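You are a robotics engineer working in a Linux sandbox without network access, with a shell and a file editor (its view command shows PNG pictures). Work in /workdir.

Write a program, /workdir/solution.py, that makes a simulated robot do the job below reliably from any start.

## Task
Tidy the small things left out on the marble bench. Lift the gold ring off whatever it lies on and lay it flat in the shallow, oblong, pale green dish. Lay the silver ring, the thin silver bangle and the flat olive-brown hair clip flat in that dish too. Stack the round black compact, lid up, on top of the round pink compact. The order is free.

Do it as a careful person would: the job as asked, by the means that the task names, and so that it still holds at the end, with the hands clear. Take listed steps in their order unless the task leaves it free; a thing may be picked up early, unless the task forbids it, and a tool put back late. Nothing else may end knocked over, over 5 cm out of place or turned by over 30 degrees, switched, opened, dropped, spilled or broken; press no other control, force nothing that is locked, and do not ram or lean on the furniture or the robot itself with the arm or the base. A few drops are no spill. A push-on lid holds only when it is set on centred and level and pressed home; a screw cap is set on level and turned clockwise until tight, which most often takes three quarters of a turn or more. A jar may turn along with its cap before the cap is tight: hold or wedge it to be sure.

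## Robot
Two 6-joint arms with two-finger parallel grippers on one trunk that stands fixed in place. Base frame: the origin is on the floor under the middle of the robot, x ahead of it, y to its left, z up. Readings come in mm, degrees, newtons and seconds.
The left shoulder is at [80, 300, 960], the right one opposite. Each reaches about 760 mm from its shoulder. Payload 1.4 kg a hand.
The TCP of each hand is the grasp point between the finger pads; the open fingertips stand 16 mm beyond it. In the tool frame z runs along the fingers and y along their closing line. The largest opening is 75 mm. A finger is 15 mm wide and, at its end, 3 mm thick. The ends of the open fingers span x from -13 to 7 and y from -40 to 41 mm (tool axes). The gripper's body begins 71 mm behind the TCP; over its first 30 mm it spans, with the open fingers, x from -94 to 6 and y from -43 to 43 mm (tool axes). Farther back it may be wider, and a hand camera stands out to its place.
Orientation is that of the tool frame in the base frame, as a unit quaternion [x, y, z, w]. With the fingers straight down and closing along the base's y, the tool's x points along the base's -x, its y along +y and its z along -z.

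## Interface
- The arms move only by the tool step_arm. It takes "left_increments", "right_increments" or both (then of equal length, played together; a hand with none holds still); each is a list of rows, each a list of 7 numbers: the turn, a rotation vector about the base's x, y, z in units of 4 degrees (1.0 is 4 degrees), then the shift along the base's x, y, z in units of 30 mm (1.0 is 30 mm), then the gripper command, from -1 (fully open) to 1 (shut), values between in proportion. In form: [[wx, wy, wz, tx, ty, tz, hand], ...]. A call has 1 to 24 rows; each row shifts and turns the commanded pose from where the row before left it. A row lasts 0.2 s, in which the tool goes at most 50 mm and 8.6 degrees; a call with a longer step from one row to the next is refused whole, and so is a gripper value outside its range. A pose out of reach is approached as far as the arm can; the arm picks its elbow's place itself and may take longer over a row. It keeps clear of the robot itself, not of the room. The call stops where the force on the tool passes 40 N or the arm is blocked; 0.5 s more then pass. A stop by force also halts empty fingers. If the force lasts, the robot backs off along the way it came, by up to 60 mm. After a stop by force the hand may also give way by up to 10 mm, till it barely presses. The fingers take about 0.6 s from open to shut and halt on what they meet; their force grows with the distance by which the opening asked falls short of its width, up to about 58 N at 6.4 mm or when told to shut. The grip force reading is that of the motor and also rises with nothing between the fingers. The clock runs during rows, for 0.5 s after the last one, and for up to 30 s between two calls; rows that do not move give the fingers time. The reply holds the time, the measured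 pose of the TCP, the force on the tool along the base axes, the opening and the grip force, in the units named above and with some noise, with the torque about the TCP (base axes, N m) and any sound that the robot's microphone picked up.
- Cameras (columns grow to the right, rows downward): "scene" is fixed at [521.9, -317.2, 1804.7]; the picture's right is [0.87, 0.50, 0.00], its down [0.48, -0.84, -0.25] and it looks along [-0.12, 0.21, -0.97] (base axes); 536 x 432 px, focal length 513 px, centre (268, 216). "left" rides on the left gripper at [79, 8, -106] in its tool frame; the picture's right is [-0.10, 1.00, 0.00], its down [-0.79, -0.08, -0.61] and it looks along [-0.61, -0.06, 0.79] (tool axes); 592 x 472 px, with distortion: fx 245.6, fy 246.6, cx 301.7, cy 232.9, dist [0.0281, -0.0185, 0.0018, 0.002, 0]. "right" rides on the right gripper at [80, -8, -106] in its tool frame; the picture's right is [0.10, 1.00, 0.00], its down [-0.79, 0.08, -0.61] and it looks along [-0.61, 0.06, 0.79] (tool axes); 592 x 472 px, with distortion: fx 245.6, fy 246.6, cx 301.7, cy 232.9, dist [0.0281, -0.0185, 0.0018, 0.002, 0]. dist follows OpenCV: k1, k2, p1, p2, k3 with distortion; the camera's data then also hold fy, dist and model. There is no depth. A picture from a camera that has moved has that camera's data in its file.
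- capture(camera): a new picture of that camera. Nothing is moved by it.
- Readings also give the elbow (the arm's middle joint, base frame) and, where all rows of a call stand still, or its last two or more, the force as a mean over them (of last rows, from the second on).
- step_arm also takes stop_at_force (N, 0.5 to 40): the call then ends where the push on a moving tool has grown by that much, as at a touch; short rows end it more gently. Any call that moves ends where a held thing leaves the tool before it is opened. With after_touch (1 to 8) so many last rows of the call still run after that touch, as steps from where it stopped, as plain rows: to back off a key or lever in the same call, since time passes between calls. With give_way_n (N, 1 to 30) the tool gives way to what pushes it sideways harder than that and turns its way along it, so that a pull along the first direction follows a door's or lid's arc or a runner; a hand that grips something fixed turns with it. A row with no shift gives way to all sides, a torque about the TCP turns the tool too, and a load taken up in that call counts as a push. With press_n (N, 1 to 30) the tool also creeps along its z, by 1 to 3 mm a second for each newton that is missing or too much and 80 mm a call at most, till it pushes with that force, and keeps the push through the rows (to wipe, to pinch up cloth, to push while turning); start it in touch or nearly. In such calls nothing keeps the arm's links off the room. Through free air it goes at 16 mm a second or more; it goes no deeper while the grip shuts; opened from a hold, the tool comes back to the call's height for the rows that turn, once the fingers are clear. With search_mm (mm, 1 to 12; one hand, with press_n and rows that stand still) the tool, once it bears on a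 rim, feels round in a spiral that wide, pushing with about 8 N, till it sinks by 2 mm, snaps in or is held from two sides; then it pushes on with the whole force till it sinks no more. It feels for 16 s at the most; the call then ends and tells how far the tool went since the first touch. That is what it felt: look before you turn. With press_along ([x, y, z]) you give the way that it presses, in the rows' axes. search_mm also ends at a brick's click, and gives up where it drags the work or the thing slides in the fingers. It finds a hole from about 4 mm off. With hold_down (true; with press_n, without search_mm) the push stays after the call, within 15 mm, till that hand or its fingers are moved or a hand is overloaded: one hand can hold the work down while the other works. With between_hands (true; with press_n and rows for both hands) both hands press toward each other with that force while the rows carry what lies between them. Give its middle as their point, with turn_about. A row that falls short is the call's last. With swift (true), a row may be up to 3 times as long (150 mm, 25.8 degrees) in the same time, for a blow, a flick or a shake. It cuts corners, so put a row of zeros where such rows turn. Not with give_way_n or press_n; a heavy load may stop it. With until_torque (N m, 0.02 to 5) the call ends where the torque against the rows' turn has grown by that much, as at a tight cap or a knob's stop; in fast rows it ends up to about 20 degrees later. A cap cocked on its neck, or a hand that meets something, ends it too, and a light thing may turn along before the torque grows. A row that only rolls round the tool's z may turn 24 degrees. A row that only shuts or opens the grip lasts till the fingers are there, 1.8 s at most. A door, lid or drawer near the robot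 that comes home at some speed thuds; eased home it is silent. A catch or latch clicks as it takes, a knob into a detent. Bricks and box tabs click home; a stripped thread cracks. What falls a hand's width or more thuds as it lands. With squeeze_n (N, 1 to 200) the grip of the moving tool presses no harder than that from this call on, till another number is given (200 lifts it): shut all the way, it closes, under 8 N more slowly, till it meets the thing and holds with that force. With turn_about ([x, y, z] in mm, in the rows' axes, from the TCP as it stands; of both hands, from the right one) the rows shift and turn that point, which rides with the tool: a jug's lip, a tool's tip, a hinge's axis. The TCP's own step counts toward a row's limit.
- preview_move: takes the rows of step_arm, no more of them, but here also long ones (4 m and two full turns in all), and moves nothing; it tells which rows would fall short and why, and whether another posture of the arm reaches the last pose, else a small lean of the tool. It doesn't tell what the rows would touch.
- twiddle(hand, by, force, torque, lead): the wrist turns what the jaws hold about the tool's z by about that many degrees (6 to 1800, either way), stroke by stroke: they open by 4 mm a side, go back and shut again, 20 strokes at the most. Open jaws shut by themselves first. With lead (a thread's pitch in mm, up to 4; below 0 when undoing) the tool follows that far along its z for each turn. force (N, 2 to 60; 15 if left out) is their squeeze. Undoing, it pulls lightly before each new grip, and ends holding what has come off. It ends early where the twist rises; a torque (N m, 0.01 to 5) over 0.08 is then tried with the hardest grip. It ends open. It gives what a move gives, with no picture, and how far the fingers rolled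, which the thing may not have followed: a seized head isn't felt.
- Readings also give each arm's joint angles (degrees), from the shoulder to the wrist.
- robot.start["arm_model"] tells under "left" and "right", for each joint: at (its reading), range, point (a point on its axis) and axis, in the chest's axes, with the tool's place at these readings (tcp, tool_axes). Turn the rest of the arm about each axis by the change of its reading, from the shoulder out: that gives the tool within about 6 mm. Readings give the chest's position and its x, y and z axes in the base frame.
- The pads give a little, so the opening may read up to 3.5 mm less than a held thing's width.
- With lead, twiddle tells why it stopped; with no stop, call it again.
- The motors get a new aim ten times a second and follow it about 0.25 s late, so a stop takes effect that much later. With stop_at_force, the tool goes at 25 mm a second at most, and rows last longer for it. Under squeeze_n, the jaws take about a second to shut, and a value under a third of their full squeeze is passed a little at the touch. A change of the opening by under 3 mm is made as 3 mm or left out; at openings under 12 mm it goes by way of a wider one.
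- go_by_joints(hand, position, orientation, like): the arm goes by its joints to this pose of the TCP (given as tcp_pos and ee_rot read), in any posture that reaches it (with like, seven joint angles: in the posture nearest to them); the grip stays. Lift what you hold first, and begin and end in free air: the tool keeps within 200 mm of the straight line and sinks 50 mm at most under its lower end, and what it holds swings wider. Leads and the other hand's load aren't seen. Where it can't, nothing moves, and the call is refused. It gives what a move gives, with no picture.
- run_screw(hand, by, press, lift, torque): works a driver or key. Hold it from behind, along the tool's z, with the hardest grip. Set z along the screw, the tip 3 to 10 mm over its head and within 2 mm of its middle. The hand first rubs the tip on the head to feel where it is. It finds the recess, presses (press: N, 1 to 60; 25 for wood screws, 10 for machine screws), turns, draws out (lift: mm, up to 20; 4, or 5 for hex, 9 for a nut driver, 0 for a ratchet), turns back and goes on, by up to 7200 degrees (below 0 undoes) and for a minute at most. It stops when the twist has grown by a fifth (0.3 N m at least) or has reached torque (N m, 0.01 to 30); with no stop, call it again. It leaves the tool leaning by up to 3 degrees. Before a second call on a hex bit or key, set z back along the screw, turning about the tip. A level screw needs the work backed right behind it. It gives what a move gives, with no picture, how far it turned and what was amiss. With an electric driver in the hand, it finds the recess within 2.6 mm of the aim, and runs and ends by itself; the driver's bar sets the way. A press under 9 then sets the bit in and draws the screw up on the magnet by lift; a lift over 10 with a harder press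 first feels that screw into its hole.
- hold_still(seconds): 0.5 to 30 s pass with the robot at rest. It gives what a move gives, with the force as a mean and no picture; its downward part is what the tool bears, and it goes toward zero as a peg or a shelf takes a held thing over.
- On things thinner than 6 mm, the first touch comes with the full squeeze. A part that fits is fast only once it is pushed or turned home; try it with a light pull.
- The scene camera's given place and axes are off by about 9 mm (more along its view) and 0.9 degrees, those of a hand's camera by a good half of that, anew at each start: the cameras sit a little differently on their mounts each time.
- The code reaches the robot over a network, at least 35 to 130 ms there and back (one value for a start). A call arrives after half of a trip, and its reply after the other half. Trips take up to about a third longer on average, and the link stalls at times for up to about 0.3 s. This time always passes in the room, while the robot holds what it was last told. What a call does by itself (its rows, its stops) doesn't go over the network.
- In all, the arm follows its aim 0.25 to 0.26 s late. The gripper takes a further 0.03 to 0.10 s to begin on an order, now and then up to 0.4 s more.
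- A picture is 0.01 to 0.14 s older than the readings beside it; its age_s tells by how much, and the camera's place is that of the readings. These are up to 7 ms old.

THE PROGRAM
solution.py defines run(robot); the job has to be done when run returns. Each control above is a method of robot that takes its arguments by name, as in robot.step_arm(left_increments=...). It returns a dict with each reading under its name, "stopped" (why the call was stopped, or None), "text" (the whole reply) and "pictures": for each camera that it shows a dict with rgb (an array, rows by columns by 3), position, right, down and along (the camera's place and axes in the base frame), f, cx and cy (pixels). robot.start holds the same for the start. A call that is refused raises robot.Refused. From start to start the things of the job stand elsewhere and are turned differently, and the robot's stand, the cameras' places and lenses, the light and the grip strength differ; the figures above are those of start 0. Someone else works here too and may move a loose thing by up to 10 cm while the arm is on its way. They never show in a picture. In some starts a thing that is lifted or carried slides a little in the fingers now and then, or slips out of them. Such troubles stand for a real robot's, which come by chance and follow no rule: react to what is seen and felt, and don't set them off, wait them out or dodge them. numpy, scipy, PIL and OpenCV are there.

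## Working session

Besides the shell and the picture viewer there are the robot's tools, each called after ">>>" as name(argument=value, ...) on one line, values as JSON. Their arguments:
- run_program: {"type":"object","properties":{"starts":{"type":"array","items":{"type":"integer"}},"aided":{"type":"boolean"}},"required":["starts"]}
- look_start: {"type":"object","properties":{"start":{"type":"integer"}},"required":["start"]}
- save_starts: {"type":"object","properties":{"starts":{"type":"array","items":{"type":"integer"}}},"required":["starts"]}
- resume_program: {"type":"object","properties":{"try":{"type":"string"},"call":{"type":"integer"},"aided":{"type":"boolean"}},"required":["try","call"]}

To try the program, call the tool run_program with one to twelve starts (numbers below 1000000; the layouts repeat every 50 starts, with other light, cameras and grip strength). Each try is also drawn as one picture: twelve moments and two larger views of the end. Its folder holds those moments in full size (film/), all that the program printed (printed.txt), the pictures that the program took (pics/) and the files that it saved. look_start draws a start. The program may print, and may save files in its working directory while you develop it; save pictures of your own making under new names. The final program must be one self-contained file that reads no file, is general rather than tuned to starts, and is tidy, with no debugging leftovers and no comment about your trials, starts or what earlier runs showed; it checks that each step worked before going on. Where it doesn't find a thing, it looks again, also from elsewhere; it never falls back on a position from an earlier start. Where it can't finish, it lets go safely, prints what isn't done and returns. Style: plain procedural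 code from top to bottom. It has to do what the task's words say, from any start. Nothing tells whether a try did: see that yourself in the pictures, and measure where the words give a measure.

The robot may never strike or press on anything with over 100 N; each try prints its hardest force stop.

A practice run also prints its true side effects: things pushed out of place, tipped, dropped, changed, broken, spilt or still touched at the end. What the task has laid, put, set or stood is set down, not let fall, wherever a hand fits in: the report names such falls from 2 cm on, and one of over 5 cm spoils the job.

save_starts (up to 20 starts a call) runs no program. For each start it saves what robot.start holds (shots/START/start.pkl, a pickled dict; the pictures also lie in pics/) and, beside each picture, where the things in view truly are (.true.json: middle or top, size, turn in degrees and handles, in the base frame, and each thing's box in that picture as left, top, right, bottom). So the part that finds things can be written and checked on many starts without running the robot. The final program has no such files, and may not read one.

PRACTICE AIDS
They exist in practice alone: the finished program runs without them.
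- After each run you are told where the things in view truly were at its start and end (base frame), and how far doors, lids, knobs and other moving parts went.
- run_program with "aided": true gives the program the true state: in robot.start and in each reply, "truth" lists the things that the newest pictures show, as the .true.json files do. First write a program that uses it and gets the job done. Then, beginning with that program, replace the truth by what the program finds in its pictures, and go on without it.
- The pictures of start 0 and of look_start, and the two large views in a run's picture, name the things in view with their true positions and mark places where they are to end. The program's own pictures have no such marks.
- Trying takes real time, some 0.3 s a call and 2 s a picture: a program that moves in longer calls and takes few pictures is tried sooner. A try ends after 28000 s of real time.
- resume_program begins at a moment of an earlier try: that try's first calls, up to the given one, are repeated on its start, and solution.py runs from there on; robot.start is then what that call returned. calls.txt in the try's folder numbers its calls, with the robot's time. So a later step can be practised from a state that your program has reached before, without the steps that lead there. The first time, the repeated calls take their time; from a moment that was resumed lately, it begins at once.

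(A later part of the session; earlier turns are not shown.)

```bash
cd /workdir; sed -n 820,1205p dev/core.py
```

```text
        gap = np.maximum(room, (points[..., 2] - BENCH - 30) / 12).astype(float)
    for other, pose in world.at.items():
        if other != name:
            above = points[..., 2] - pose[2] - max(THINGS[other]["tall"])
            beside = gap_to(other, pose, points)
            carries = (other in ("pink", "black")) & (points[..., 2].min(-1, keepdims=True) > pose[2] + 17)
            gap = np.minimum(gap, np.where(carries & (above < 12), 99, np.maximum(beside, above)))
    return gap.min(-1)


def crowding(gap, wanted=6.0):
    return 1.5 * np.maximum(0, wanted - gap) + 6 * np.maximum(0, 2 - gap)


def stance_costs(world, arm, name, middles, headings, lean, opening):
    """The cost of having the fingers round a thing at each of these places and headings."""
    tips = middles - level(headings) * ahead_of_tips(lean)
    axes = tool_axes(headings, lean)
    tcp, read_axes = as_read(arm, tips + UP * 30, axes)
    good = in_reach(arm, tcp, read_axes, 5.0)
    costs = np.full(len(tips), np.inf)
    if good.any():
        body = [corner for side in (-1, 1) for back in (0, 7, 14, 27, 45, 68)
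                for corner in finger_section(back, opening, side)]
        points = tips[good, None] + np.array(body) @ axes[good].transpose(0, 2, 1)
        camera = tips[good, None] - (axes[good] @ arm.tips)[:, None] - 8 * level(headings[good])[:, None]
        camera_gap = np.minimum(clearance(world, None, camera), camera[:, 0, 2] - BENCH) - 14
        costs[good] = (crowding(clearance(world, name, points)) + crowding(camera_gap)
                       + 1.6 * np.abs(wrapped(headings - heading_to(arm, tips)))[good] ** 2)
    return costs


def room_in_dish(world, name, poses):
    """How far a thing at these poses keeps within the flat floor of the dish."""
    u, v = in_frame_of(world.at["dish"], outline(name, poses)[0])
    return np.minimum(DISH_ROOM[0] - np.abs(u), DISH_ROOM[1] - np.abs(v)).min(-1)


def room_from_others(world, name, poses):
    points, gap = outline(name, poses)[0], np.full(len(poses), 99.0)
    for other in set(JOBS[:4]) & set(world.at) - {name}:
        gap = np.minimum(gap, gap_to(other, world.at[other], points).min(-1))
        if name == "bangle" and is_ring(other):
            gap = np.minimum(gap, np.abs(length(poses[:, :2] - world.at[other][:2]) - 32) - 12.5)
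    return gap


def is_done(world, name):
    if name not in world.at or goal_of(name) not in world.at:
        return False
    pose = world.at[name]
    if name == "black":
        return length(pose[:2] - world.at["pink"][:2]) < 6
    return room_in_dish(world, name, pose[None])[0] > -3 and room_from_others(world, name, pose[None])[0] > -2


def goal_of(name):
    return "pink" if name == "black" else "dish"


def destinations(world, arm, name, twist, relay_to):
    """Poses at which a thing may be set down, the hand's heading for each, and their costs.
    twist is the thing's yaw from the hand's heading; relay_to is the arm that is to take it on."""
    goal = world.at[goal_of(name)]
    if relay_to is not None:
        middles = combinations(np.arange(330, 640, 12.0), np.arange(-220, 221, 12.0), [BENCH])
        middles = middles[from_edge(world.chart, middles) > THINGS[name]["half"][0] + 25]
    elif name == "black":
        middles = goal[None, :3] + UP * THINGS["pink"]["tall"][0]
    else:
        shifts = combinations(np.arange(-54, 55, 3.0), np.arange(-30, 31, 3.0), [DISH_FLOOR])
        middles = goal[:3] + shifts @ turn(UP * goal[3]).T
    swings = np.radians([-30, 0, 30] if relay_to is not None else np.arange(-60, 61, 15))
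    headings = (heading_to(arm, middles)[:, None] + swings).ravel()
    poses = np.c_[np.repeat(middles, len(swings), 0), headings + twist]
    if relay_to is not None:
        points = outline(name, poses)[0]
        gap = np.min([clearance(world, name, points)]
                     + [outside(other, world.at[other], poses) for other in ("dish", "pink") if other in world.at], 0)
        costs = np.where(gap > 8, crowding(gap, 18) + 0.08 * length(poses[:, :2] - relay_to.base[:2]), np.inf)
    elif name == "black":
        costs = np.zeros(len(poses))
    else:
        within, apart = room_in_dish(world, name, poses), room_from_others(world, name, poses)
        costs = np.where((within > 0.5) & (apart > 1.5), crowding(within, 4) / 2 + crowding(apart) / 2, np.inf)
        if is_ring(name):
            costs += 0.5 * np.maximum(0, 12 - apart) + 0.3 * np.maximum(0, 7 - within)
            if "bangle" in world.at and name == "silver":
                costs += 2 * (outside("bangle", world.at["bangle"], poses) < 0)
        else:
            other = "clip" if name == "bangle" else "bangle"
            if is_done(world, other):
                end = -np.sign(in_frame_of(goal, world.at[other])[0])
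            else:
                end = np.sign(in_frame_of(goal, arm.base)[0])
            inner_end = (end * in_frame_of(goal, outline(name, poses)[0])[0]).min(-1)
            costs += 0.25 * (DISH_ROOM[0] - 2 * THINGS[name]["half"][1] - inner_end)
    usable = np.isfinite(costs)
    return poses[usable], headings[usable], costs[usable]


def best_destination(world, arm, name, lean, width, places):
    poses, headings, costs = places
    if not len(poses):
        return np.inf, None, None
    costs = costs + stance_costs(world, arm, name, poses[:, :3], headings, lean, min(width + 7, FULL_OPENING))
    return costs.min(), poses[costs.argmin()], headings[costs.argmin()]


def plan_move(world, name, relay_to=None):
    """The best way to take a thing to its goal, or to where another arm can take it on; or None.
    The hand leans alike at both ends, so that the thing comes down as level as it lay."""
    pose, (long, short) = world.at[name], THINGS[name]["half"]
    best = None
    for arm in world.arms.values():
        if not arm.calibrated or arm is relay_to:
            continue
        fit_errors(arm, *as_read(arm, pose[:3] + UP * 30, tool_axes(heading_to(arm, pose), 0.5)))
        if is_round(name):
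            grips = [(heading_to(arm, pose) + np.radians(np.arange(-90, 91, 15)), 2 * short, 0.0, 0.0)]
        else:
            grips = [(pose[3] + np.array([0, np.pi]), 2 * short, 0.0, 0.0),
                     (pose[3] + np.array([-0.5, 0.5]) * np.pi, 2 * long, np.pi / 2, 6.0)]
        for headings, width, twist, extra in grips:
            places = destinations(world, arm, name, twist, relay_to)
            opening = min(width + 13, FULL_OPENING)
            for degrees in (22, 28, 33, 37, 40, 43, 46, 49, 12, 2):
                lean = np.radians(degrees)
                cost = extra + 0.12 * abs(degrees - 22) + 0.6 * max(0, degrees - 43)
                picks = stance_costs(world, arm, name, np.tile(pose[:3], (len(headings), 1)), headings, lean, opening)
                picks += [3 * sum(name == n and arm.name == hand and abs(wrapped(heading - tried)) < 0.2
                                  for n, hand, tried in world.misses) for heading in headings]
                cost += picks.min()
                if cost < (best.cost if best else np.inf):
                    more, place, heading = best_destination(world, arm, name, lean, width, places)
                    if cost + more < (best.cost if best else np.inf):
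                        best = SimpleNamespace(
                            cost=cost + more, name=name, arm=arm, lean=lean, width=width, opening=opening,
                            pick_heading=headings[picks.argmin()], twist=twist, place=place,
                            place_heading=heading, relay_to=relay_to)
    return best


def plan(world, name):
    """A direct move if there is a fair one, else one that brings the thing within the other arm's reach."""
    direct = plan_move(world, name)
    if direct is not None and (direct.cost < 28 or name in world.relayed):
        return direct
    goal = world.at[goal_of(name)]
    nearer = min(world.arms.values(), key=lambda arm: length(goal[:2] - arm.base[:2]))
    if direct is not None and direct.arm is nearer:
        return direct
    return plan_move(world, name, nearer) or direct


# ---------------------------------------------------------------- picking and placing

def holds(world, move):
    width = world.read[move.arm.name + "_gripper_width"]
    return move.width - (7 if move.width < 30 else 10) < width < move.width + 4


def pick_up(world, move):
    """Grip the thing and lift it to carrying height. Gives "held", "gone", "moved" or "missed"."""
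    arm, name, heading, lean = move.arm, move.name, move.pick_heading, move.lean
    planned = world.at[name]
    if not arm.parked:
        rise(world, arm, 70)
    arm.opening = move.opening
    hover(world, arm, planned[:3], heading, lean, 70, 35.0)
    if not spot(world, look(world, arm), name, 24.0):
        world.mistaken.append((name, planned[:2]))
        del world.at[name]
        return "gone"
    if length(world.at[name][:2] - planned[:2]) > 8 or abs(np.sin(world.at[name][3] - planned[3])) > 0.17:
        return "moved"
    if not is_round(name):
        heading += wrapped(2 * (world.at[name][3] - planned[3])) / 2
    axes, ahead = tool_axes(heading, lean), level(heading)
    run_in, above = (16.0, 27.0) if name == "black" else (0.0, 21.0)

    def target(back, up):
        return world.at[name][:3] - ahead * (ahead_of_tips(lean) + back) + UP * up

    go(world, arm, target(run_in, above), axes, 15.0)
    if not spot(world, look(world, arm), name):
        return "gone"
    slack = (move.opening - move.width) / 2
    line_up(world, arm, target(run_in, above - 4), axes, min(1.5, 0.3 * slack))
    if name == "black":
        for back, up in ((16, 15), (11, 10), (5, 6), (0, 4)):
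            miss = steer(world, arm, target(back, up), axes)
        blocked = miss[2] < -5
    else:
        for up in (10, 3):
            steer(world, arm, target(0, up), axes)
        blocked = touch_down(world, arm, target(0, 0), axes) > 0.6 * max(THINGS[name]["tall"])
    tips = tips_now(world, arm)
    move.offset, move.sink = dot(world.at[name][:3] - tips, ahead), tips[2] - world.at[name][2]
    tried = sum(missed == name for missed, _, _ in world.misses)
    if not blocked or tried:
        set_opening(world, arm, 0, squeeze_n=THINGS[name]["squeeze"])
        if holds(world, move):
            world.held = move
            rise(world, arm, CARRY + max(0.0, world.at[name][2] - BENCH - 10), 8.0)
            return "held"
        set_opening(world, arm, move.opening)
    world.misses.append((name, arm.name, heading))
    rise(world, arm, 70)
    return "missed"


def let_go(world, move):
    """Open the fingers a little and draw the hand up, clear of the thing."""
    arm = move.arm
    set_opening(world, arm, max(world.read[arm.name + "_gripper_width"], move.width - 2) + 9)
    world.held = None
    if move.name == "black":
        tips, axes = as_true(arm, *read_pose(world.read, arm.name))
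        go(world, arm, tips + UP * 26 + np.cross(UP, axes[:, 1]) * 10, axes, 6.0)
    rise(world, arm, 36, 5.0)
    tips, axes = as_true(arm, *read_pose(world.read, arm.name))
    go(world, arm, tips + UP * 35 - unit((tips - arm.base) * [1, 1, 0]) * 16, axes, 12.0)


def carry(world, move, tips, heading):
    """Take the held thing there leg by leg, keeping its height. False if it slipped out."""
    arm = move.arm
    start, start_axes = as_true(arm, *read_pose(world.read, arm.name))
    spin = turn_of(tool_axes(heading, move.lean) @ start_axes.T)
    legs = int(1 + max(length(tips - start) / 70, length(spin) / 0.5))
    for share in np.arange(1, legs + 1) / legs:
        goal, axes = start + (tips - start) * share, turn(spin * share) @ start_axes
        goal[2] = tips[2]
        if tips_now(world, arm)[2] < tips[2] - 5:
            steer(world, arm, np.array([*tips_now(world, arm)[:2], tips[2]]), as_true(arm, *arm.command)[1])
        fit_errors(arm, *as_read(arm, goal, axes))
        steer(world, arm, goal, axes, 14.0)
        if not holds(world, move):
            return False
    return True


def put_down(world, move):
    """Carry the held thing to its place and set it down there. False if it was lost on the way."""
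    arm, name, lean = move.arm, move.name, move.lean
    goal = goal_of(name)
    place, heading = move.place, move.place_heading

    def target(up):
        return place[:3] - level(heading) * move.offset + UP * (move.sink + up)

    for _ in range(4):
        clear = max(BENCH + CARRY - place[2], 20.0)
        if not holds(world, move) or not carry(world, move, target(clear), heading):
            return False
        view = look(world, arm)
        if move.relay_to is not None:
            break
        if name == "black":
            held = tips_now(world, arm) + level(heading) * move.offset - UP * move.sink
            hide(view, name, np.array([*held, 0]))
        before = world.at[goal]
        seen = spot(world, view, goal, 15.0)
        if not seen and not find_while_holding(world, move):
            return set_aside(world, move)
        if name == "black":
            place = np.array([*world.at[goal][:2], *place[2:]])
        if seen and length(world.at[goal][:2] - before[:2]) < 6 and abs(np.sin(world.at[goal][3] - before[3])) < 0.08:
            break
        places = destinations(world, arm, name, move.twist, None)
        _, place, heading = best_destination(world, arm, name, lean, move.width, places)
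        if place is None:
            return set_aside(world, move)
    else:
        return set_aside(world, move)
    axes = tool_axes(heading, lean)
    line_up(world, arm, target(clear - 8), axes, 1.3)
    for up in np.arange(clear - 15, 0, -7.0):
        steer(world, arm, target(max(up, 2.5)), axes)
        if not holds(world, move):
            return False
    touch_down(world, arm, target(0), axes)
    if not holds(world, move):
        return False
    world.at[name] = np.array([*(tips_now(world, arm) + level(heading) * move.offset)[:2], place[2], place[3]])
    let_go(world, move)
    return True


def find_while_holding(world, move):
    """Draw the full hand back over the bench and look for its goal in the scene picture."""
    goal = goal_of(move.name)
    carry(world, move, np.array([*world.at[move.name][:2], BENCH + CARRY + 4]), move.pick_heading)
    view = view_of(world.robot.capture(camera="scene")["pictures"]["scene"])
    balance(view, world.chart.points[world.chart.bare > 0][::9])
    pose = find(world, view, goal)
    if pose is not None:
        world.at[goal] = pose
    return pose is not None


def set_aside(world, move):
    """Put the held thing back where it came from."""
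    arm, pose = move.arm, world.at[move.name]
    tips = pose[:3] - level(move.pick_heading) * move.offset + UP * move.sink
    axes = tool_axes(move.pick_heading, move.lean)
    hover(world, arm, tips, move.pick_heading, move.lean, max(BENCH + CARRY - pose[2], 20.0), 18.0)
    for up in (18, 10, 3):
        steer(world, arm, tips + UP * up, axes)
    touch_down(world, arm, tips, axes)
    let_go(world, move)
    return False


def search_with_hands(world, names):
    """Look over the bench with the hand cameras for things that the scene picture does not show."""
    for arm in world.arms.values():
        for inward, y in ((130, 40), (130, 230), (130, 420), (230, 130)):
            wanted = [name for name in names if name not in world.at]
            if wanted and arm.calibrated:
                y = y * SIDES[arm.name]
                view = look_at(world, arm, [np.polyval(world.chart.edge, y) + inward, y], 150)
                for name in wanted:
                    pose = find(world, view, name)
                    if pose is not None:
                        world.at[name] = pose


def shift_thing(world, name):
    """One attempt to bring a thing to its goal. False if the bench has to be surveyed anew."""
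    move = plan(world, name)
    if move is None:
        return False
    outcome = pick_up(world, move)
    if outcome != "held":
        return outcome == "moved"
    if not put_down(world, move):
        world.held = None
        world.at.pop(name, None)
        return False
    if move.relay_to is not None:
        world.relayed.add(name)
    return spot(world, look(world, move.arm), name)


def tidy(world):
    survey(world)
    for arm in world.arms.values():
        calibrate(world, arm)
    attempts = dict.fromkeys(JOBS, 0)
    surveyed, searches = False, 0
    while True:
        pending = [name for name in JOBS if not is_done(world, name) and attempts[name] < 7]
        ready = [name for name in pending if name in world.at and goal_of(name) in world.at]
        if "gold" in world.at and world.at["gold"][2] > BENCH + 10 and "black" in ready:
            ready.remove("black")
        if ready:
            attempts[ready[0]] += 1
            surveyed = not shift_thing(world, ready[0])
            if surveyed:
                survey(world)
        elif not surveyed:
            survey(world)
            surveyed = True
        elif pending and searches < 3:
            searches += 1
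            search_with_hands(world, THINGS)
        else:
            return


def run(robot):
    world = SimpleNamespace(robot=robot, read=dict(robot.start), chart=None, at={}, held=None,
                            misses=[], mistaken=[], relayed=set(),
                            arms={hand: describe_arm(robot.start, hand) for hand in SIDES})
    try:
        tidy(world)
    except robot.Refused as refusal:
        print("A move was refused:", refusal)
        if world.held is not None:
            set_aside(world, world.held)
    for arm in world.arms.values():
        park(world, arm)
    left = [THINGS[name]["label"] for name in JOBS if not is_done(world, name)]
    print("Not done: " + ", ".join(left) if left else "All five things are in their places.")
```

```bash
cd /workdir; cat dev/tail.py; cat dev/lib.py; cat dev/vw.py; cat dev/sum.sh; cat dev/ed.py; cat dev/sc.py; ls runs dev v | head -120
```

```text
# ================= dev tracing =================
import pickle as _pk, time as _tm, traceback as _tb
_out=None; _views=[]; _W=[None]; _calls=[]; _truth=[None]; _n=[0]
def _f(x):
    if isinstance(x,np.ndarray): return '['+' '.join('%.1f'%v for v in x.ravel()[:3])+(' %.0fd'%np.degrees(x[3]) if x.shape==(4,) else '')+']'
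    if isinstance(x,(float,np.floating)): return '%.2f'%x
    if isinstance(x,tuple): return '('+','.join(_f(v) for v in x)+')'
    return str(x)
def _log(*a):
    print('%5.1f c%d'%(_W[0].read.get('t',0) if _W[0] else 0,_n[0]),*[_f(x) for x in a],file=_out,flush=True)
def _wrap(name,after):
    fn=globals()[name]
    def g(*a,**k):
        if a and hasattr(a[0],'robot'): _W[0]=a[0]
        t=_tm.process_time(); r=fn(*a,**k); after(r,_tm.process_time()-t,*a,**k); return r
    globals()[name]=g
_fit=[0]
def _a_fine(r,t,*a): _fit[0]=r[0]
def _keep(v,tag):
    d={k:x for k,x in vars(v).items() if k in('place','axes','focal','centre','lens','close')}
    d.update(tag=tag,call=_n[0],rgb=_last[0],free=v.free.astype(np.uint8),at=dict(_W[0].at),truth=_truth[0],finds=[]); v.dev=d; v.no=len(_views); _views.append(d)
def _a_look(v,t,w,arm):
    _keep(v,arm.name); tips,ax=as_true(arm,*read_pose(w.read,arm.name)); v.dev.update(tips=tips,tool=ax,width=w.read[arm.name+'_gripper_width'])
    _log('look',v.no,arm.name[0],'fit',_fit[0],'n',len(arm.sightings),'tips',tips,'roll %.1f'%np.degrees(ax[2,1]),'scale %.3f'%arm.errors[-1],'cpu',t)
def _a_find(r,t,w,v,name,near=None,reach=12):
    if not hasattr(v,'dev'): _keep(v,'scene')
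    v.dev['finds'].append((name,near,r))
    sc=(float(edge_scores(v,name,r[None],1.8)[0]),float(likeness(w,v,name,r))) if r is not None else ''
    _log('  find',name,'v%d'%v.no,r,sc,'ALL' if near is None else ('d '+_f((r-near)[:2]) if r is not None else 'near '+_f(near)))
def _a_plan(m,t,w,name):
    _log('PLAN',name,*((m.arm.name,'cost',m.cost,'lean %.0f'%np.degrees(m.lean),'w',m.width,'pick %.0f'%np.degrees(m.pick_heading),'place',m.place,'h %.0f'%np.degrees(m.place_heading),'RELAY' if m.relay_to else '','cpu',t) if m else ('NONE',)))
def _a_steer(r,t,w,arm,tips,axes,*a):
    _log('    steer z %.1f'%(tips[2]-BENCH),'miss fwd %.1f side %.1f up %.1f'%(-dot(r,np.cross(UP,axes[:,1])),dot(r,axes[:,1]),r[2]),'F',w.read[arm.name+'_force'])
class _Robot:
    def __init__(s,r): s.r=r; s.start=r.start; s.Refused=r.Refused
    def __getattr__(s,n):
        def f(**k):
            r=getattr(s.r,n)(**k); _n[0]+=1
            if n=='capture': _last[0]=r['pictures'][k['camera']]['rgb']
            if r.get('truth'): _truth[0]=[t for t in r['truth'] if t['name'] in('gold ring','silver ring','bangle','hair clip','powder compact','jewellery dish')]
            _calls.append((n,k,{a:b for a,b in r.items() if a not in('pictures','truth')},_truth[0]))
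            if r.get('stopped') or 'out of reach' in r['text']: _log('!!',r.get('stopped'),[l[:150] for l in r['text'].split('\n') if 'reach' in l])
            for l in r['text'].split('\n'):
                if 'sound' in l or 'heard' in l: _log('!!',l)
            return r
        return f
_last=[None]
_wrap('fine_match',_a_fine); _wrap('look',_a_look); _wrap('find',_a_find); _wrap('plan',_a_plan); _wrap('steer',_a_steer)
_wrap('measure_fingertips',lambda r,t,arm,*a:_log('tips',arm.name,None if r is None else r+arm.camera_place))
_wrap('touch_down',lambda r,t,w,arm,tips,axes:_log('  touch',r,'miss fwd %.1f side %.1f'%(-dot(tips-tips_now(w,arm),np.cross(UP,axes[:,1])),dot(tips-tips_now(w,arm),axes[:,1])),w.read[arm.name+'_force']))
_wrap('set_opening',lambda r,t,w,arm,o,**k:_log('  opening',float(o),'->',w.read[arm.name+'_gripper_width'],w.read[arm.name+'_gripper_force']))
_wrap('pick_up',lambda r,t,w,m:_log('PICK',m.name,r,w.read[m.arm.name+'_gripper_width'],'z',tips_now(w,m.arm)[2]-BENCH))
_wrap('put_down',lambda r,t,w,m:_log('PUT',m.name,r))
_wrap('survey',lambda r,t,w:_log('SURVEY done:',[n for n in JOBS if is_done(w,n)],'missing',[n for n in THINGS if n not in w.at],'cpu',t))
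def _tr(name):
    T=_truth[0]
    if not T: return ''
    key=dict(gold='gold ring',silver='silver ring',clip='hair clip',bangle='bangle',black='powder compact')[name]
    return ' '.join('T%s y%.0f tilt%s'%([int(v) for v in t['centre']],t['yaw'],t.get('tilt')) for t in T if t['name']==key and 'centre' in t)
_wrap('pick_up',lambda r,t,w,m:_log('     ',_tr(m.name)))
_wrap('carry',lambda r,t,w,m,*a:_log('  carry',r,'w',w.read[m.arm.name+'_gripper_width'],_tr(m.name)))
_wrap('put_down',lambda r,t,w,m:_log('     ',_tr(m.name)))
_run=run
def run(robot):
    global _out
    _out=open('trace.txt','w'); _views.clear(); _calls.clear(); _n[0]=0; _W[0]=None
    try: _run(_Robot(robot))
    except Exception: _out.write(_tb.format_exc()); print(_tb.format_exc()[-600:])
    w=_W[0]
    _pk.dump(dict(views=_views,calls=_calls,start={k:v for k,v in robot.start.items() if k!='pictures'},at=w and w.at,edge=w and w.chart and w.chart.edge,
                  arms=w and {h:{k:v for k,v in vars(a).items()} for h,a in w.arms.items()}),open('views.pkl','wb'))
    _out.close()
import sys,json,glob; sys.path.insert(0,'/workdir/dev')
from vw import *
import core
def mk(d):
    v=view_of(dict(rgb=d['rgb'],right=d['axes'][:,0],down=d['axes'][:,1],along=d['axes'][:,2],position=d['place'],f=d['focal'][0],fy=d['focal'][1],cx=d['centre'][0]+.5,cy=d['centre'][1]+.5,dist=d['lens']))
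    v.close=d['close']; v.free=d['free'].astype(np.float32); return v
def prep(ch,d):
    view=mk(d)
    if not view.close:
        balance(view, ch.points[ch.bare > 0][::9]); return view
    points,_,bare=map_window(ch,view,3); balance(view,points[bare>0])
    view.light = blur(view.tones[..., 0], 0.7)
    marble = colours(np.dstack([view.light, blur(view.tones[..., 1:], 1.5)]))["marble"].astype(np.uint8)
    view.bare = cv2.erode(cv2.morphologyEx(marble, cv2.MORPH_CLOSE, disc(1)), disc(4)) * view.free
    return view
def jsons(run): return [json.load(open(f)) for f in sorted(glob.glob(f'/workdir/runs/{run}/pics/*.json')) if 'true' not in f and '/000_' not in f]
def crop(d,pose,name,half,s=4,line=False):
    v=SimpleNamespace(**d); c=project(v,np.array(pose[:3])+[0,0,3]); M=np.array([[s,0,half*s-c[0]*s],[0,s,half*s-c[1]*s]],float)
    im=cv2.warpAffine(d['rgb'][:,:,::-1].copy(),M,(int(2*half*s),int(2*half*s)),flags=cv2.INTER_CUBIC)
    if line:
        for q in project(v,silhouette(v,name,np.array(pose)[None])[0][0]): cv2.circle(im,tuple((M@[*q,1]).round().astype(int).tolist()),1,(0,0,255),-1)
    return im
# view dev pictures: python3 dev/vw.py RUN out.png v1 v2 ... [-r raw] [-s scale]
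import sys,pickle; sys.path.insert(0,'/workdir/dev')
from core import *; from mont import mont
def load(run): return pickle.load(open(f'/workdir/runs/{run}/views.pkl','rb'))
def draw(d,raw=False,s=1,crop=None):
    v=SimpleNamespace(**d); im=cv2.resize(d['rgb'][:,:,::-1].copy(),None,fx=s,fy=s,interpolation=cv2.INTER_CUBIC)
    if not raw:
        cs,_=cv2.findContours(cv2.resize(d['free'],None,fx=s,fy=s),cv2.RETR_LIST,cv2.CHAIN_APPROX_NONE); cv2.drawContours(im,cs,-1,(255,128,0),1)
        def o(n,p,c):
            for q in project(v,silhouette(v,n,p[None])[0][0]):
                if np.abs(q).max()<900: cv2.circle(im,tuple(((q+.5)*s).astype(int).tolist()),1,c,-1)
        for n,p in d['at'].items(): o(n,p,(0,255,255))
        for n,near,r in d['finds']:
            if r is not None: o(n,r,(0,0,255))
    if crop: im=im[int(crop[1]*s):int(crop[3]*s),int(crop[0]*s):int(crop[2]*s)].copy()
    return im
if __name__=='__main__':
    a=sys.argv[1:]; raw='-r' in a; a=[x for x in a if x!='-r']; s=1; crop=None; cols=3
    if '-s' in a: i=a.index('-s'); s=float(a[i+1]); del a[i:i+2]
    if '-n' in a: i=a.index('-n'); cols=int(a[i+1]); del a[i:i+2]
    if '-c' in a: i=a.index('-c'); crop=eval(a[i+1]); del a[i:i+2]
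    D=load(a[0]); ims=[]
    for k in a[2:]:
        if ':' in k: r,k=k.split(':'); D=load(r)
        im=draw(D['views'][int(k)],raw,s,crop); cv2.putText(im,k,(4,16),0,.6,(0,255,0),2); ims.append(im)
    cv2.imwrite(a[1],mont(ims,min(cols,len(ims))))
#!/bin/bash
# short trace: dev/sum.sh RUN
grep -E 'PLAN|PICK|PUT|!!|SURVEY|None|tips (left|right)|Trace|Error' runs/$1/trace.txt | sed -E 's/^ *[0-9.]+ //; s/cpu [0-9.]+//; s/ +/ /g; s/\.[0-9]+//g' | cut -c1-110
import re
s=open('/workdir/dev/core.py').read()
def rep(a,b):
    global s
    assert s.count(a)==1,(s.count(a),a)
    s=s.replace(a,b)
def fn(name,new):
    global s
    t=s+'\n\nX'
    m=re.search(r'^def '+name+r'\(.*?\n\n\n(?=\S)',t,re.S|re.M); assert m,name
    s=(t[:m.start()]+(new.strip('\n')+'\n\n\n' if new.strip() else '')+t[m.end():])[:-3]
def save(): open('/workdir/dev/core.py','w').write(s)
# cache: scene views of saved starts with true poses in the map frame
from lib import *; from tr import truth
KEY=dict(dish='jewellery dish',pink='pink',black='black',clip='hair clip',bangle='bangle',gold='gold ring',silver='silver ring')
out=[]
for n in [*range(20),*range(50,70)]:
    s=pickle.load(open(f'shots/{n}/start.pkl','rb')); T=truth(n%50); T['gold ring']=T['pink']
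    v=view_of(s['pictures']['scene']); ch=make_map(v); w=SimpleNamespace(chart=ch,at={},mistaken=[])
    ch.edge=np.array([0,250.])
    for k in ('dish','pink','black','clip','bangle'):
        p=find(w,v,k)
        if p is not None: w.at[k]=p
    ks=list(w.at); A=np.array([w.at[k][:2] for k in ks]);B=np.array([T[KEY[k]]['centre'][:2] for k in ks],float)
    m,inl=cv2.estimateAffinePartial2D(B,A,ransacReprojThreshold=4)
    if inl.sum()<3: print('skip',n); continue
    true={k:np.array([*(m@[*T[KEY[k]]['centre'][:2],1]),868 if k=='gold' else 850,np.radians(T[KEY[k]]['yaw'])]) for k in KEY}
    out.append(dict(n=n,rgb=s['pictures']['scene']['rgb'],place=v.place,axes=v.axes,focal=v.focal,centre=v.centre,lens=v.lens,close=False,free=v.free,true=true))
pickle.dump(out,open('v/scenes.pkl','wb'))
cv2.imwrite('v/a.png',mont([crop(d,d['true']['silver'],'silver',14,6) for d in out],10))
dev:
build.py
c1.py
core.py
d1.py
d2.py
d3.py
det.py
e1.py
ed.py
kin.py
lib.py
mont.py
o1.py
p.py
q.py
r1.py
sc.py
show.py
sum.sh
t1.py
tail.py
tr.py
vis.py
vw.py

runs:
002_start3
003_start0
004_start0
004_start4
005_start15
006_start15
007_start0
009_start1
009_start19
009_start2
009_start3
009_start4
009_start5
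010_start19
011_start19
012_start19

v:
a.png
b.png
m.png
scenes.pkl
```

View /workdir/start0/pics/000_scene.png

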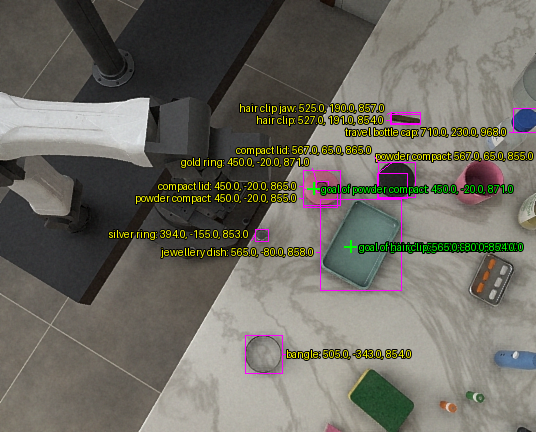

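```bash
cd /workdir; ls runs/009_start1 runs/009_start1/film | head -40; bash dev/sum.sh 009_start1 | head -70; ls runs/010_start19 runs/011_start19 runs/012_start19
```

```text
runs/009_start1:
calls.txt
film
film.png
pics
printed.txt
solution.py
trace.txt
views.pkl

runs/009_start1/film:
00_0s.png
01_73s.png
02_123s.png
03_250s.png
04_379s.png
05_481s.png
06_594s.png
07_690s.png
08_815s.png
09_944s.png
10_984s.png
11_1037s.png
c3 SURVEY done: [] missing [] 
c9 tips left [16 -3 3]
c16 tips right [4 2 19]
c16 PLAN bangle right cost 1 lean 22 w 66 pick 2 place [556 -90 854 53d] h 53 
c30 PICK bangle held 64 z 34
c45 PUT bangle True
c47 PLAN clip left cost 6 lean 40 w 12 pick 297 place [560 -12 854 -2d] h -2 
c63 PICK clip held 12 z 33
c81 PUT clip True
c83 PLAN silver right cost 2 lean 22 w 23 pick 16 place [559 -91 854 23d] h 23 
c99 PICK silver held 21 z 34
c119 PUT silver True
c121 PLAN gold right cost 2 lean 33 w 22 pick 38 place [577 -41 854 57d] h 57 
c135 PICK gold held 21 z 40
c150 PUT gold True
c152 PLAN black left cost 0 lean 22 w 70 pick -8 place [441 -5 868 -39d] h -39 
c169 PICK black held 68 z 32
c176 find pink v23 None near [441 -5 850 0d]
c188 find pink v25 None near [443 -3 850 0d]
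c201 find pink v27 None near [443 -3 850 0d]
c213 find pink v29 None near [443 -3 850 0d]
c232 PUT black False
c235 find gold v31 None near [580 -38 854 0d]
c235 SURVEY done: ['bangle', 'clip', 'silver'] missing [] 
c235 PLAN gold right cost 11 lean 49 w 22 pick -42 place [574 -39 854 72d] h 72 
c238 find gold v32 None near [676 -262 850 0d]
c238 PICK gold gone 35 z 69
c241 find gold v33 None ALL
c241 SURVEY done: ['bangle', 'clip', 'silver'] missing ['gold'] 
c241 PLAN black left cost 0 lean 22 w 70 pick -8 place [443 -3 868 -38d] h -38 
c256 PICK black held 67 z 36
c263 find pink v36 None near [443 -3 850 0d]
c275 find pink v38 None near [443 -2 850 0d]
c287 find pink v40 None near [443 -3 850 0d]
c300 find pink v42 None near [443 -3 850 0d]
c317 PUT black False
c320 find gold v44 None ALL
c320 SURVEY done: ['bangle', 'clip', 'silver'] missing ['gold'] 
c320 PLAN black left cost 0 lean 22 w 70 pick -8 place [443 -3 868 -38d] h -38 
c334 PICK black held 68 z 34
c336 !! stopped in row 7 (left hand): the held thing left the tool; the commanded pose is now the measured one
c336 PUT black False
c339 find gold v47 None ALL
c339 SURVEY done: ['bangle', 'clip', 'silver'] missing ['gold'] 
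c339 PLAN black left cost 0 lean 22 w 70 pick -13 place [443 -3 868 -38d] h -38 
c352 PICK black held 67 z 32
c359 find pink v50 None near [443 -3 850 0d]
c372 find pink v52 None near [443 -3 850 0d]
c385 find pink v54 None near [443 -2 850 0d]
c398 find pink v56 None near [443 -2 850 0d]
c415 PUT black False
c418 find gold v58 None ALL
c418 SURVEY done: ['bangle', 'clip', 'silver'] missing ['gold'] 
c418 PLAN black left cost 0 lean 22 w 70 pick -13 place [443 -2 868 -38d] h -38 
c431 PICK black held 67 z 34
c438 find pink v61 None near [443 -2 850 0d]
c451 find pink v63 None near [443 -2 850 0d]
c464 find pink v65 None near [443 -2 850 0d]
c477 find pink v67 None near [443 -3 850 0d]
c494 PUT black False
c497 find gold v69 None ALL
c497 SURVEY done: ['bangle', 'clip', 'silver'] missing ['gold'] 
c497 PLAN black left cost 0 lean 22 w 70 pick -13 place [443 -3 868 -38d] h -38 
c511 PICK black held 67 z 32
c518 find pink v72 None near [443 -3 850 0d]
c531 find pink v74 None near [443 -2 850 0d]
c544 find pink v76 None near [443 -2 850 0d]
c557 find pink v78 None near [443 -2 850 0d]
c575 PUT black False
c578 find gold v80 None ALL
runs/010_start19:
calls.txt
film
film.png
pics
printed.txt
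solution.py

runs/011_start19:
calls.txt
film
film.png
printed.txt
solution.py

runs/012_start19:
calls.txt
film
film.png
printed.txt
solution.py
```

```bash
cd /workdir; python3 dev/vw.py 009_start1 v/a.png 6 8 9 20 21 22 23 24 31 -s 1 -n 3; grep -n look runs/009_start1/trace.txt | head -34 | cut -c1-110
```

```text
9: 16.0 c6 look 1 l fit 0.90 n 1 tips [460.1 291.8 978.2] roll 0.3 scale -0.002 cpu 3.05
10: 22.3 c9 look 2 l fit 0.89 n 2 tips [431.1 102.3 977.7] roll 0.2 scale 0.003 cpu 0.19
12: 30.8 c13 look 3 r fit 0.94 n 1 tips [446.5 -259.5 980.9] roll 2.6 scale 0.000 cpu 2.98
13: 36.8 c16 look 4 r fit 0.91 n 2 tips [432.9 -110.6 981.5] roll 0.3 scale -0.002 cpu 0.20
16: 40.5 c19 look 5 r fit 0.91 n 3 tips [492.5 -278.8 920.2] roll 0.0 scale -0.010 cpu 0.18
18: 43.6 c22 look 6 r fit 0.88 n 4 tips [511.0 -280.6 873.9] roll -0.1 scale -0.009 cpu 0.17
31: 62.7 c35 look 7 r fit 0.92 n 5 tips [555.6 -98.8 889.5] roll -0.2 scale -0.005 cpu 0.20
41: 79.7 c47 look 8 r fit 0.92 n 6 tips [536.4 -99.4 931.2] roll 0.1 scale -0.008 cpu 0.23
44: 92.1 c52 look 9 l fit 0.88 n 3 tips [531.3 120.2 925.3] roll 0.5 scale -0.006 cpu 0.20
46: 95.3 c55 look 10 l fit 0.75 n 4 tips [550.1 114.4 875.0] roll 0.6 scale -0.007 cpu 0.12
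59:114.0 c68 look 11 l fit 0.89 n 5 tips [562.4 -10.0 890.5] roll -0.0 scale -0.010 cpu 0.18
72:135.9 c83 look 12 l fit 0.88 n 6 tips [554.7 -10.6 950.5] roll -1.1 scale -0.004 cpu 0.20
75:145.8 c87 look 13 r fit 0.83 n 7 tips [471.4 -183.9 918.8] roll -0.3 scale -0.012 cpu 0.18
77:148.9 c90 look 14 r fit 0.79 n 8 tips [486.4 -178.8 874.3] roll -0.3 scale -0.014 cpu 0.14
90:169.1 c104 look 15 r fit 0.93 n 9 tips [557.3 -93.7 891.5] roll -0.1 scale -0.013 cpu 0.18
105:197.1 c121 look 16 r fit 0.93 n 10 tips [536.6 -99.3 929.5] roll -0.1 scale -0.014 cpu 0.17
108:200.6 c124 look 17 r fit 0.89 n 11 tips [425.6 -18.6 934.1] roll -0.0 scale -0.011 cpu 0.13
110:203.7 c127 look 18 r fit 0.89 n 12 tips [440.2 -6.9 890.9] roll -0.0 scale -0.012 cpu 0.13
123:221.9 c140 look 19 r fit 0.91 n 13 tips [576.2 -39.0 890.4] roll -0.5 scale -0.010 cpu 0.14
133:237.8 c152 look 20 r fit 0.90 n 14 tips [560.6 -47.5 926.9] roll -0.1 scale -0.013 cpu 0.20
136:248.5 c157 look 21 l fit 0.84 n 7 tips [506.7 240.3 920.0] roll -0.2 scale -0.002 cpu 0.17
138:251.4 c160 look 22 l fit 0.85 n 8 tips [504.9 240.1 880.6] roll -0.3 scale -0.004 cpu 0.13
156:275.6 c176 look 23 l fit 0.90 n 9 tips [442.3 -4.4 888.7] roll 0.3 scale -0.006 cpu 0.16
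170:294.9 c188 look 25 l fit 0.90 n 10 tips [441.6 -1.1 891.1] roll 0.1 scale -0.006 cpu 0.16
185:315.4 c201 look 27 l fit 0.90 n 11 tips [442.1 -0.4 892.0] roll 0.0 scale -0.006 cpu 0.15
199:334.4 c213 look 29 l fit 0.90 n 12 tips [441.9 -1.4 892.2] roll -0.1 scale -0.006 cpu 0.12
225:373.9 c238 look 32 r fit 0.89 n 15 tips [652.4 -260.0 919.3] roll 0.9 scale -0.013 cpu 0.14
238:385.1 c244 look 34 l fit 0.86 n 13 tips [508.0 235.5 920.3] roll -0.2 scale -0.004 cpu 0.18
240:388.0 c247 look 35 l fit 0.86 n 14 tips [506.1 236.2 881.1] roll -0.1 scale -0.005 cpu 0.15
258:412.6 c263 look 36 l fit 0.91 n 15 tips [443.8 -3.6 892.3] roll -0.2 scale -0.006 cpu 0.13
272:431.8 c275 look 38 l fit 0.91 n 16 tips [442.8 -1.9 891.4] roll -0.0 scale -0.006 cpu 0.14
286:450.8 c287 look 40 l fit 0.91 n 17 tips [442.8 -2.6 891.6] roll -0.1 scale -0.006 cpu 0.15
301:471.1 c300 look 42 l fit 0.91 n 18 tips [443.5 -3.6 892.5] roll -0.1 scale -0.006 cpu 0.17
326:508.2 c323 look 45 l fit 0.86 n 19 tips [515.1 240.9 919.2] roll 0.2 scale -0.003 cpu 0.18
```

View /workdir/v/a.png

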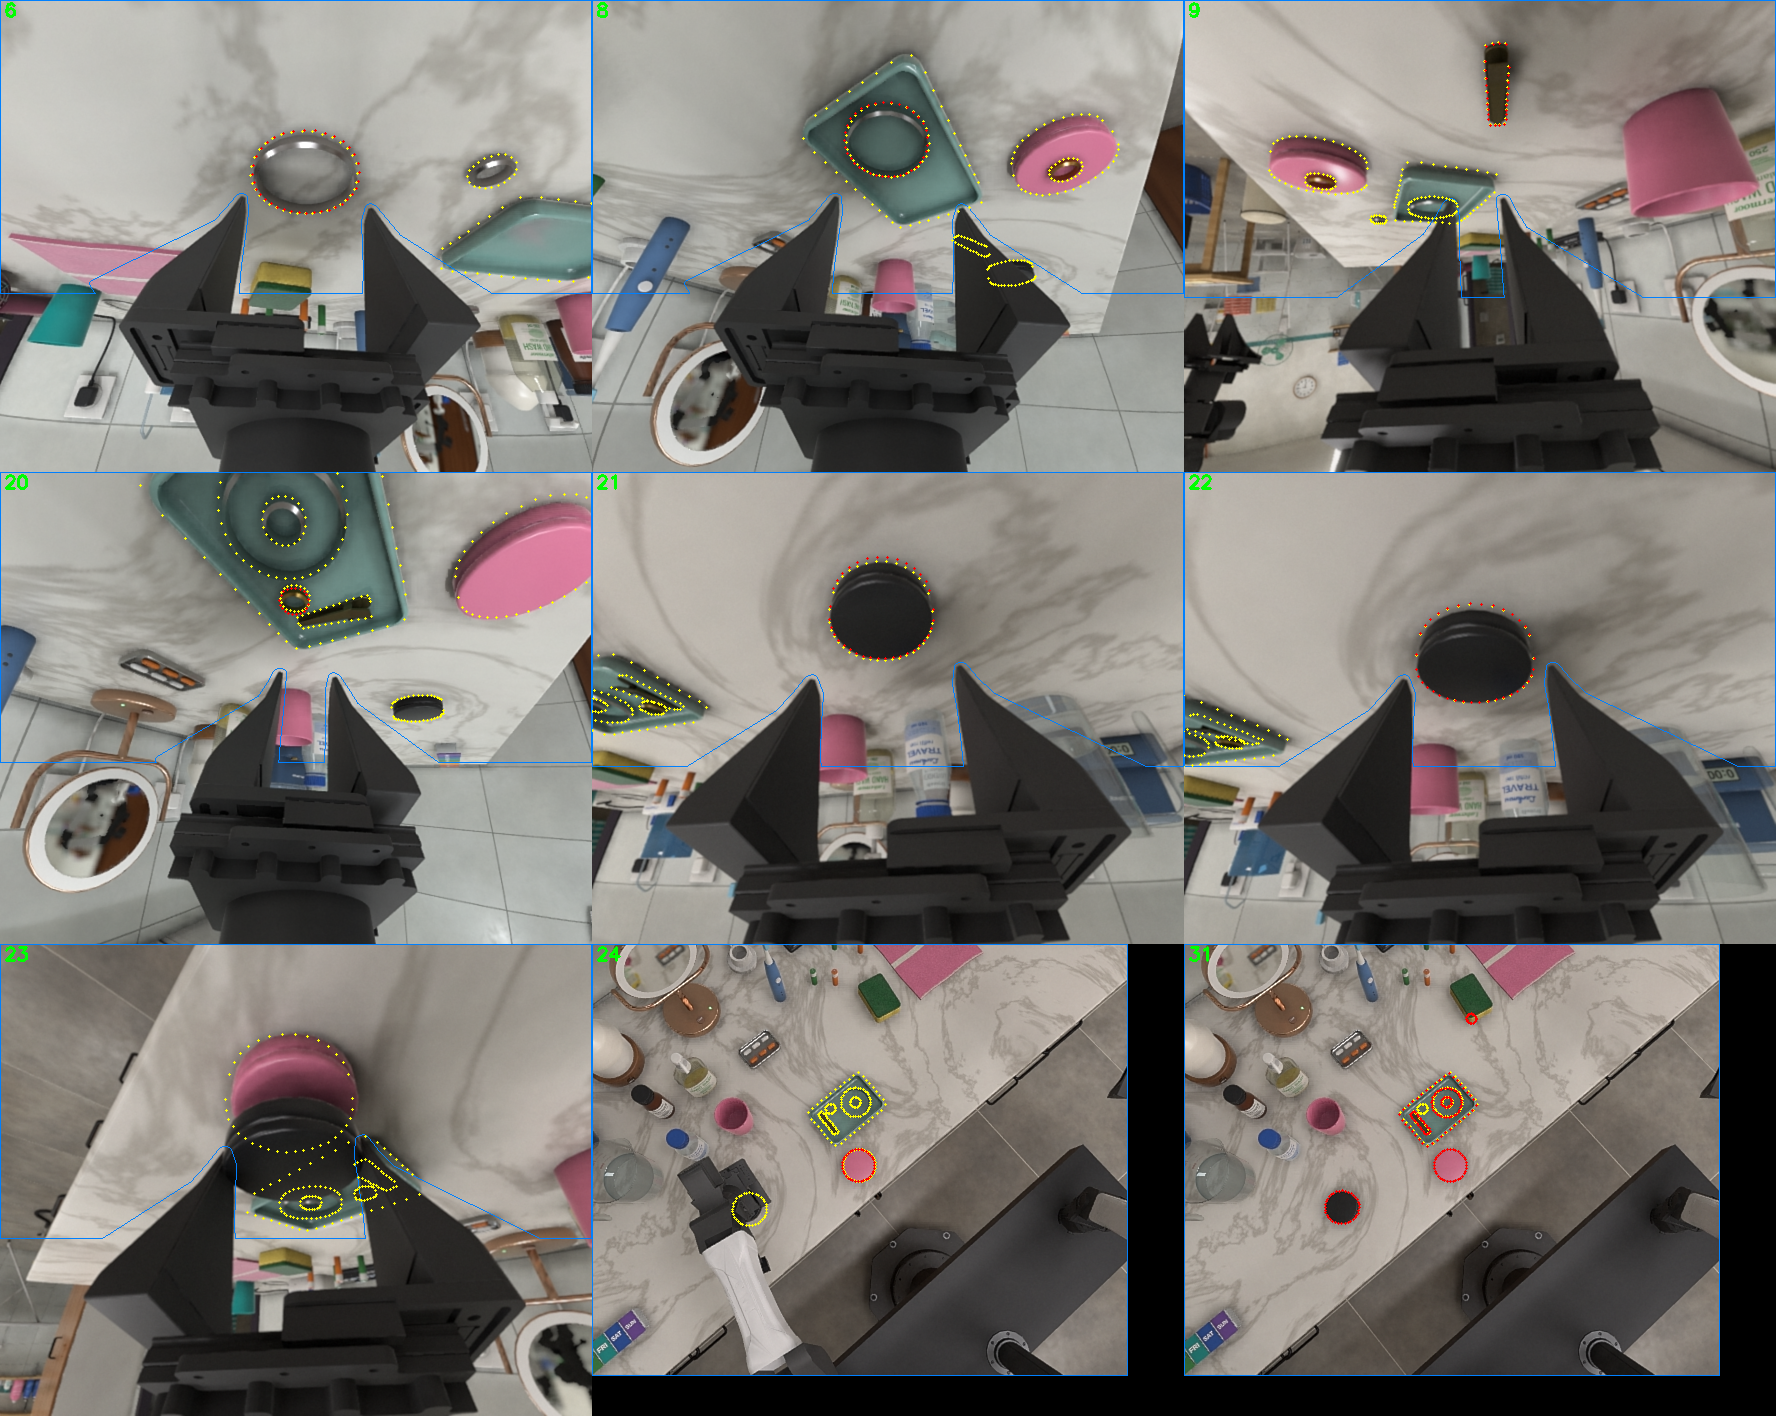

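```bash
cd /workdir; sed -n 1,110p runs/009_start4/trace.txt | cut -c1-150 | grep -v '  find' | sed -n 14,100p
```

```text
 50.0 c26     steer z 3.0 miss fwd -0.7 side -0.9 up 0.1 F [-0.5, 0.9, 1.9]
 53.1 c29   touch 1.03 miss fwd -3.0 side 1.0 [-3.1, 0.4, 0.2]
 54.9 c30   opening 0.00 -> 62.90 12.60
 57.1 c31 PICK bangle held 62.90 z 31.09
 57.1 c31       T[526, -220, 883] y85 tilt1
 58.6 c32     steer z 37.7 miss fwd -1.3 side 0.1 up -2.1 F [-2.8, 0.5, -3.0]
 60.4 c33     steer z 37.7 miss fwd -2.5 side 1.9 up -9.8 F [-5.7, -1.2, -0.2]
 62.2 c34     steer z 37.7 miss fwd 0.0 side 3.2 up 0.5 F [-5.9, -1.8, 0.8]
 64.2 c35     steer z 37.7 miss fwd 0.3 side 0.0 up -0.4 F [-6.8, -2.7, -1.3]
 66.0 c36     steer z 37.7 miss fwd -0.1 side 1.9 up 2.7 F [-12.8, -5.5, -1.8]
 66.0 c36   carry True w 62.90 T[666, -52, 890] y97 tilt1
 67.1 c38 look 7 r fit 0.93 n 5 tips [697.0 -64.7 887.3] roll -0.0 scale 0.006 cpu 0.12
 69.0 c39     steer z 29.7 miss fwd 1.7 side -0.0 up 15.6 F [9.9, 4.0, -0.3]
 71.5 c40     steer z 29.7 miss fwd -1.8 side -0.3 up -12.7 F [-15.3, -7.4, -2.8]
 73.7 c41     steer z 29.7 miss fwd 0.4 side 0.0 up 7.0 F [7.1, 2.3, 0.5]
 75.3 c42     steer z 29.7 miss fwd -1.2 side -0.5 up -1.9 F [-2.7, -1.7, -1.5]
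 77.1 c43     steer z 22.7 miss fwd 2.8 side 0.4 up 5.5 F [7.1, 3.0, 0.7]
 78.3 c44     steer z 15.7 miss fwd 1.8 side -0.1 up -3.8 F [-4.3, -1.9, -2.1]
 80.2 c45     steer z 8.7 miss fwd -3.7 side -0.2 up -14.0 F [2.2, 1.3, 0.7]
 88.1 c52   touch -0.04 miss fwd -8.3 side -0.5 [-3.3, -1.6, -0.5]
 88.9 c53   opening 73.00 -> 72.90 0.00
 93.5 c55 PUT bangle True
 93.5 c55       T[669, -47, 858] y97 tilt0
 94.5 c57 look 8 r fit 0.90 n 6 tips [683.3 -67.0 923.8] roll 0.1 scale 0.004 cpu 0.16
 94.5 c57 PLAN clip left cost 11.57 lean 49 w 12.40 pick 330 place [693.2 2.8 854.0 -10d] h -10  cpu 0.29
106.2 c62 look 9 l fit 0.92 n 3 tips [533.5 102.8 917.1] roll -0.3 scale -0.003 cpu 0.16
109.4 c65 look 10 l fit 0.81 n 4 tips [548.4 97.1 872.8] roll -0.2 scale -0.004 cpu 0.11
112.6 c66     steer z 17.0 miss fwd 1.5 side 1.4 up 11.6 F [3.7, -1.5, -2.0]
114.6 c67     steer z 17.0 miss fwd 1.6 side 0.3 up 4.1 F [0.4, -0.2, -2.6]
115.8 c68     steer z 17.0 miss fwd 0.8 side 0.6 up -0.4 F [0.7, -0.4, -2.7]
117.3 c69     steer z 10.0 miss fwd -1.2 side 0.3 up -8.6 F [-1.7, -0.1, 1.2]
119.7 c70     steer z 3.0 miss fwd -3.0 side -1.5 up -5.7 F [-1.3, -0.7, 2.8]
125.2 c75   touch 0.54 miss fwd -7.2 side -1.4 [-2.3, -0.1, 0.3]
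126.8 c76   opening 0.00 -> 12.40 17.90
128.9 c77 PICK clip held 12.40 z 33.15
128.9 c77       T[518, 109, 885] y149 tilt1
130.9 c78     steer z 37.3 miss fwd -2.7 side -1.1 up -11.8 F [-6.5, 4.2, -0.2]
132.9 c79     steer z 37.3 miss fwd -0.5 side -2.9 up -1.8 F [-6.0, 4.4, -0.3]
134.9 c80     steer z 37.3 miss fwd -0.7 side 0.8 up -0.2 F [-12.2, 6.8, -2.1]
134.9 c80   carry True w 12.40 T[677, 16, 866] y168 tilt4
135.9 c82 look 11 l fit 0.93 n 5 tips [698.4 1.7 888.8] roll -0.3 scale -0.004 cpu 0.11
137.9 c83     steer z 29.3 miss fwd 1.6 side 0.1 up 11.8 F [3.2, -1.6, -0.1]
139.9 c84     steer z 29.3 miss fwd -0.6 side 0.5 up -11.0 F [-5.9, 3.4, -0.1]
141.9 c85     steer z 29.3 miss fwd 0.9 side -0.1 up 11.8 F [4.4, -1.7, -0.3]
143.9 c86     steer z 29.3 miss fwd -0.3 side 0.4 up -11.8 F [-4.2, 3.1, -0.2]
145.8 c87     steer z 29.3 miss fwd 2.6 side -0.1 up 15.7 F [0.4, -0.2, -0.2]
148.2 c88     steer z 29.3 miss fwd -0.2 side -1.0 up -15.7 F [-6.0, 3.6, -0.4]
151.2 c89     steer z 22.3 miss fwd 3.5 side -0.5 up 13.2 F [8.3, -4.2, 0.1]
152.8 c90     steer z 15.3 miss fwd -2.0 side 1.1 up -10.9 F [-10.2, 6.1, -0.4]
155.3 c91     steer z 8.3 miss fwd -3.2 side 1.0 up -1.7 F [7.8, -5.4, 1.1]
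159.7 c95   touch 4.24 miss fwd -1.3 side -0.3 [-10.9, 5.0, -0.6]
161.4 c96   opening 21.40 -> 21.30 0.10
165.8 c98 PUT clip True
165.8 c98       T[684, 10, 865] y169 tilt12
166.9 c100 look 12 l fit 0.93 n 6 tips [686.8 7.7 919.9] roll -0.1 scale -0.007 cpu 0.12
166.9 c100 PLAN clip NONE
173.6 c103 SURVEY done: ['bangle'] missing [] cpu 0.34
173.6 c103 PLAN clip NONE
173.6 c104 SURVEY done: ['bangle'] missing [] cpu 0.29
173.6 c104 PLAN clip NONE
173.6 c105 SURVEY done: ['bangle'] missing [] cpu 0.24
```

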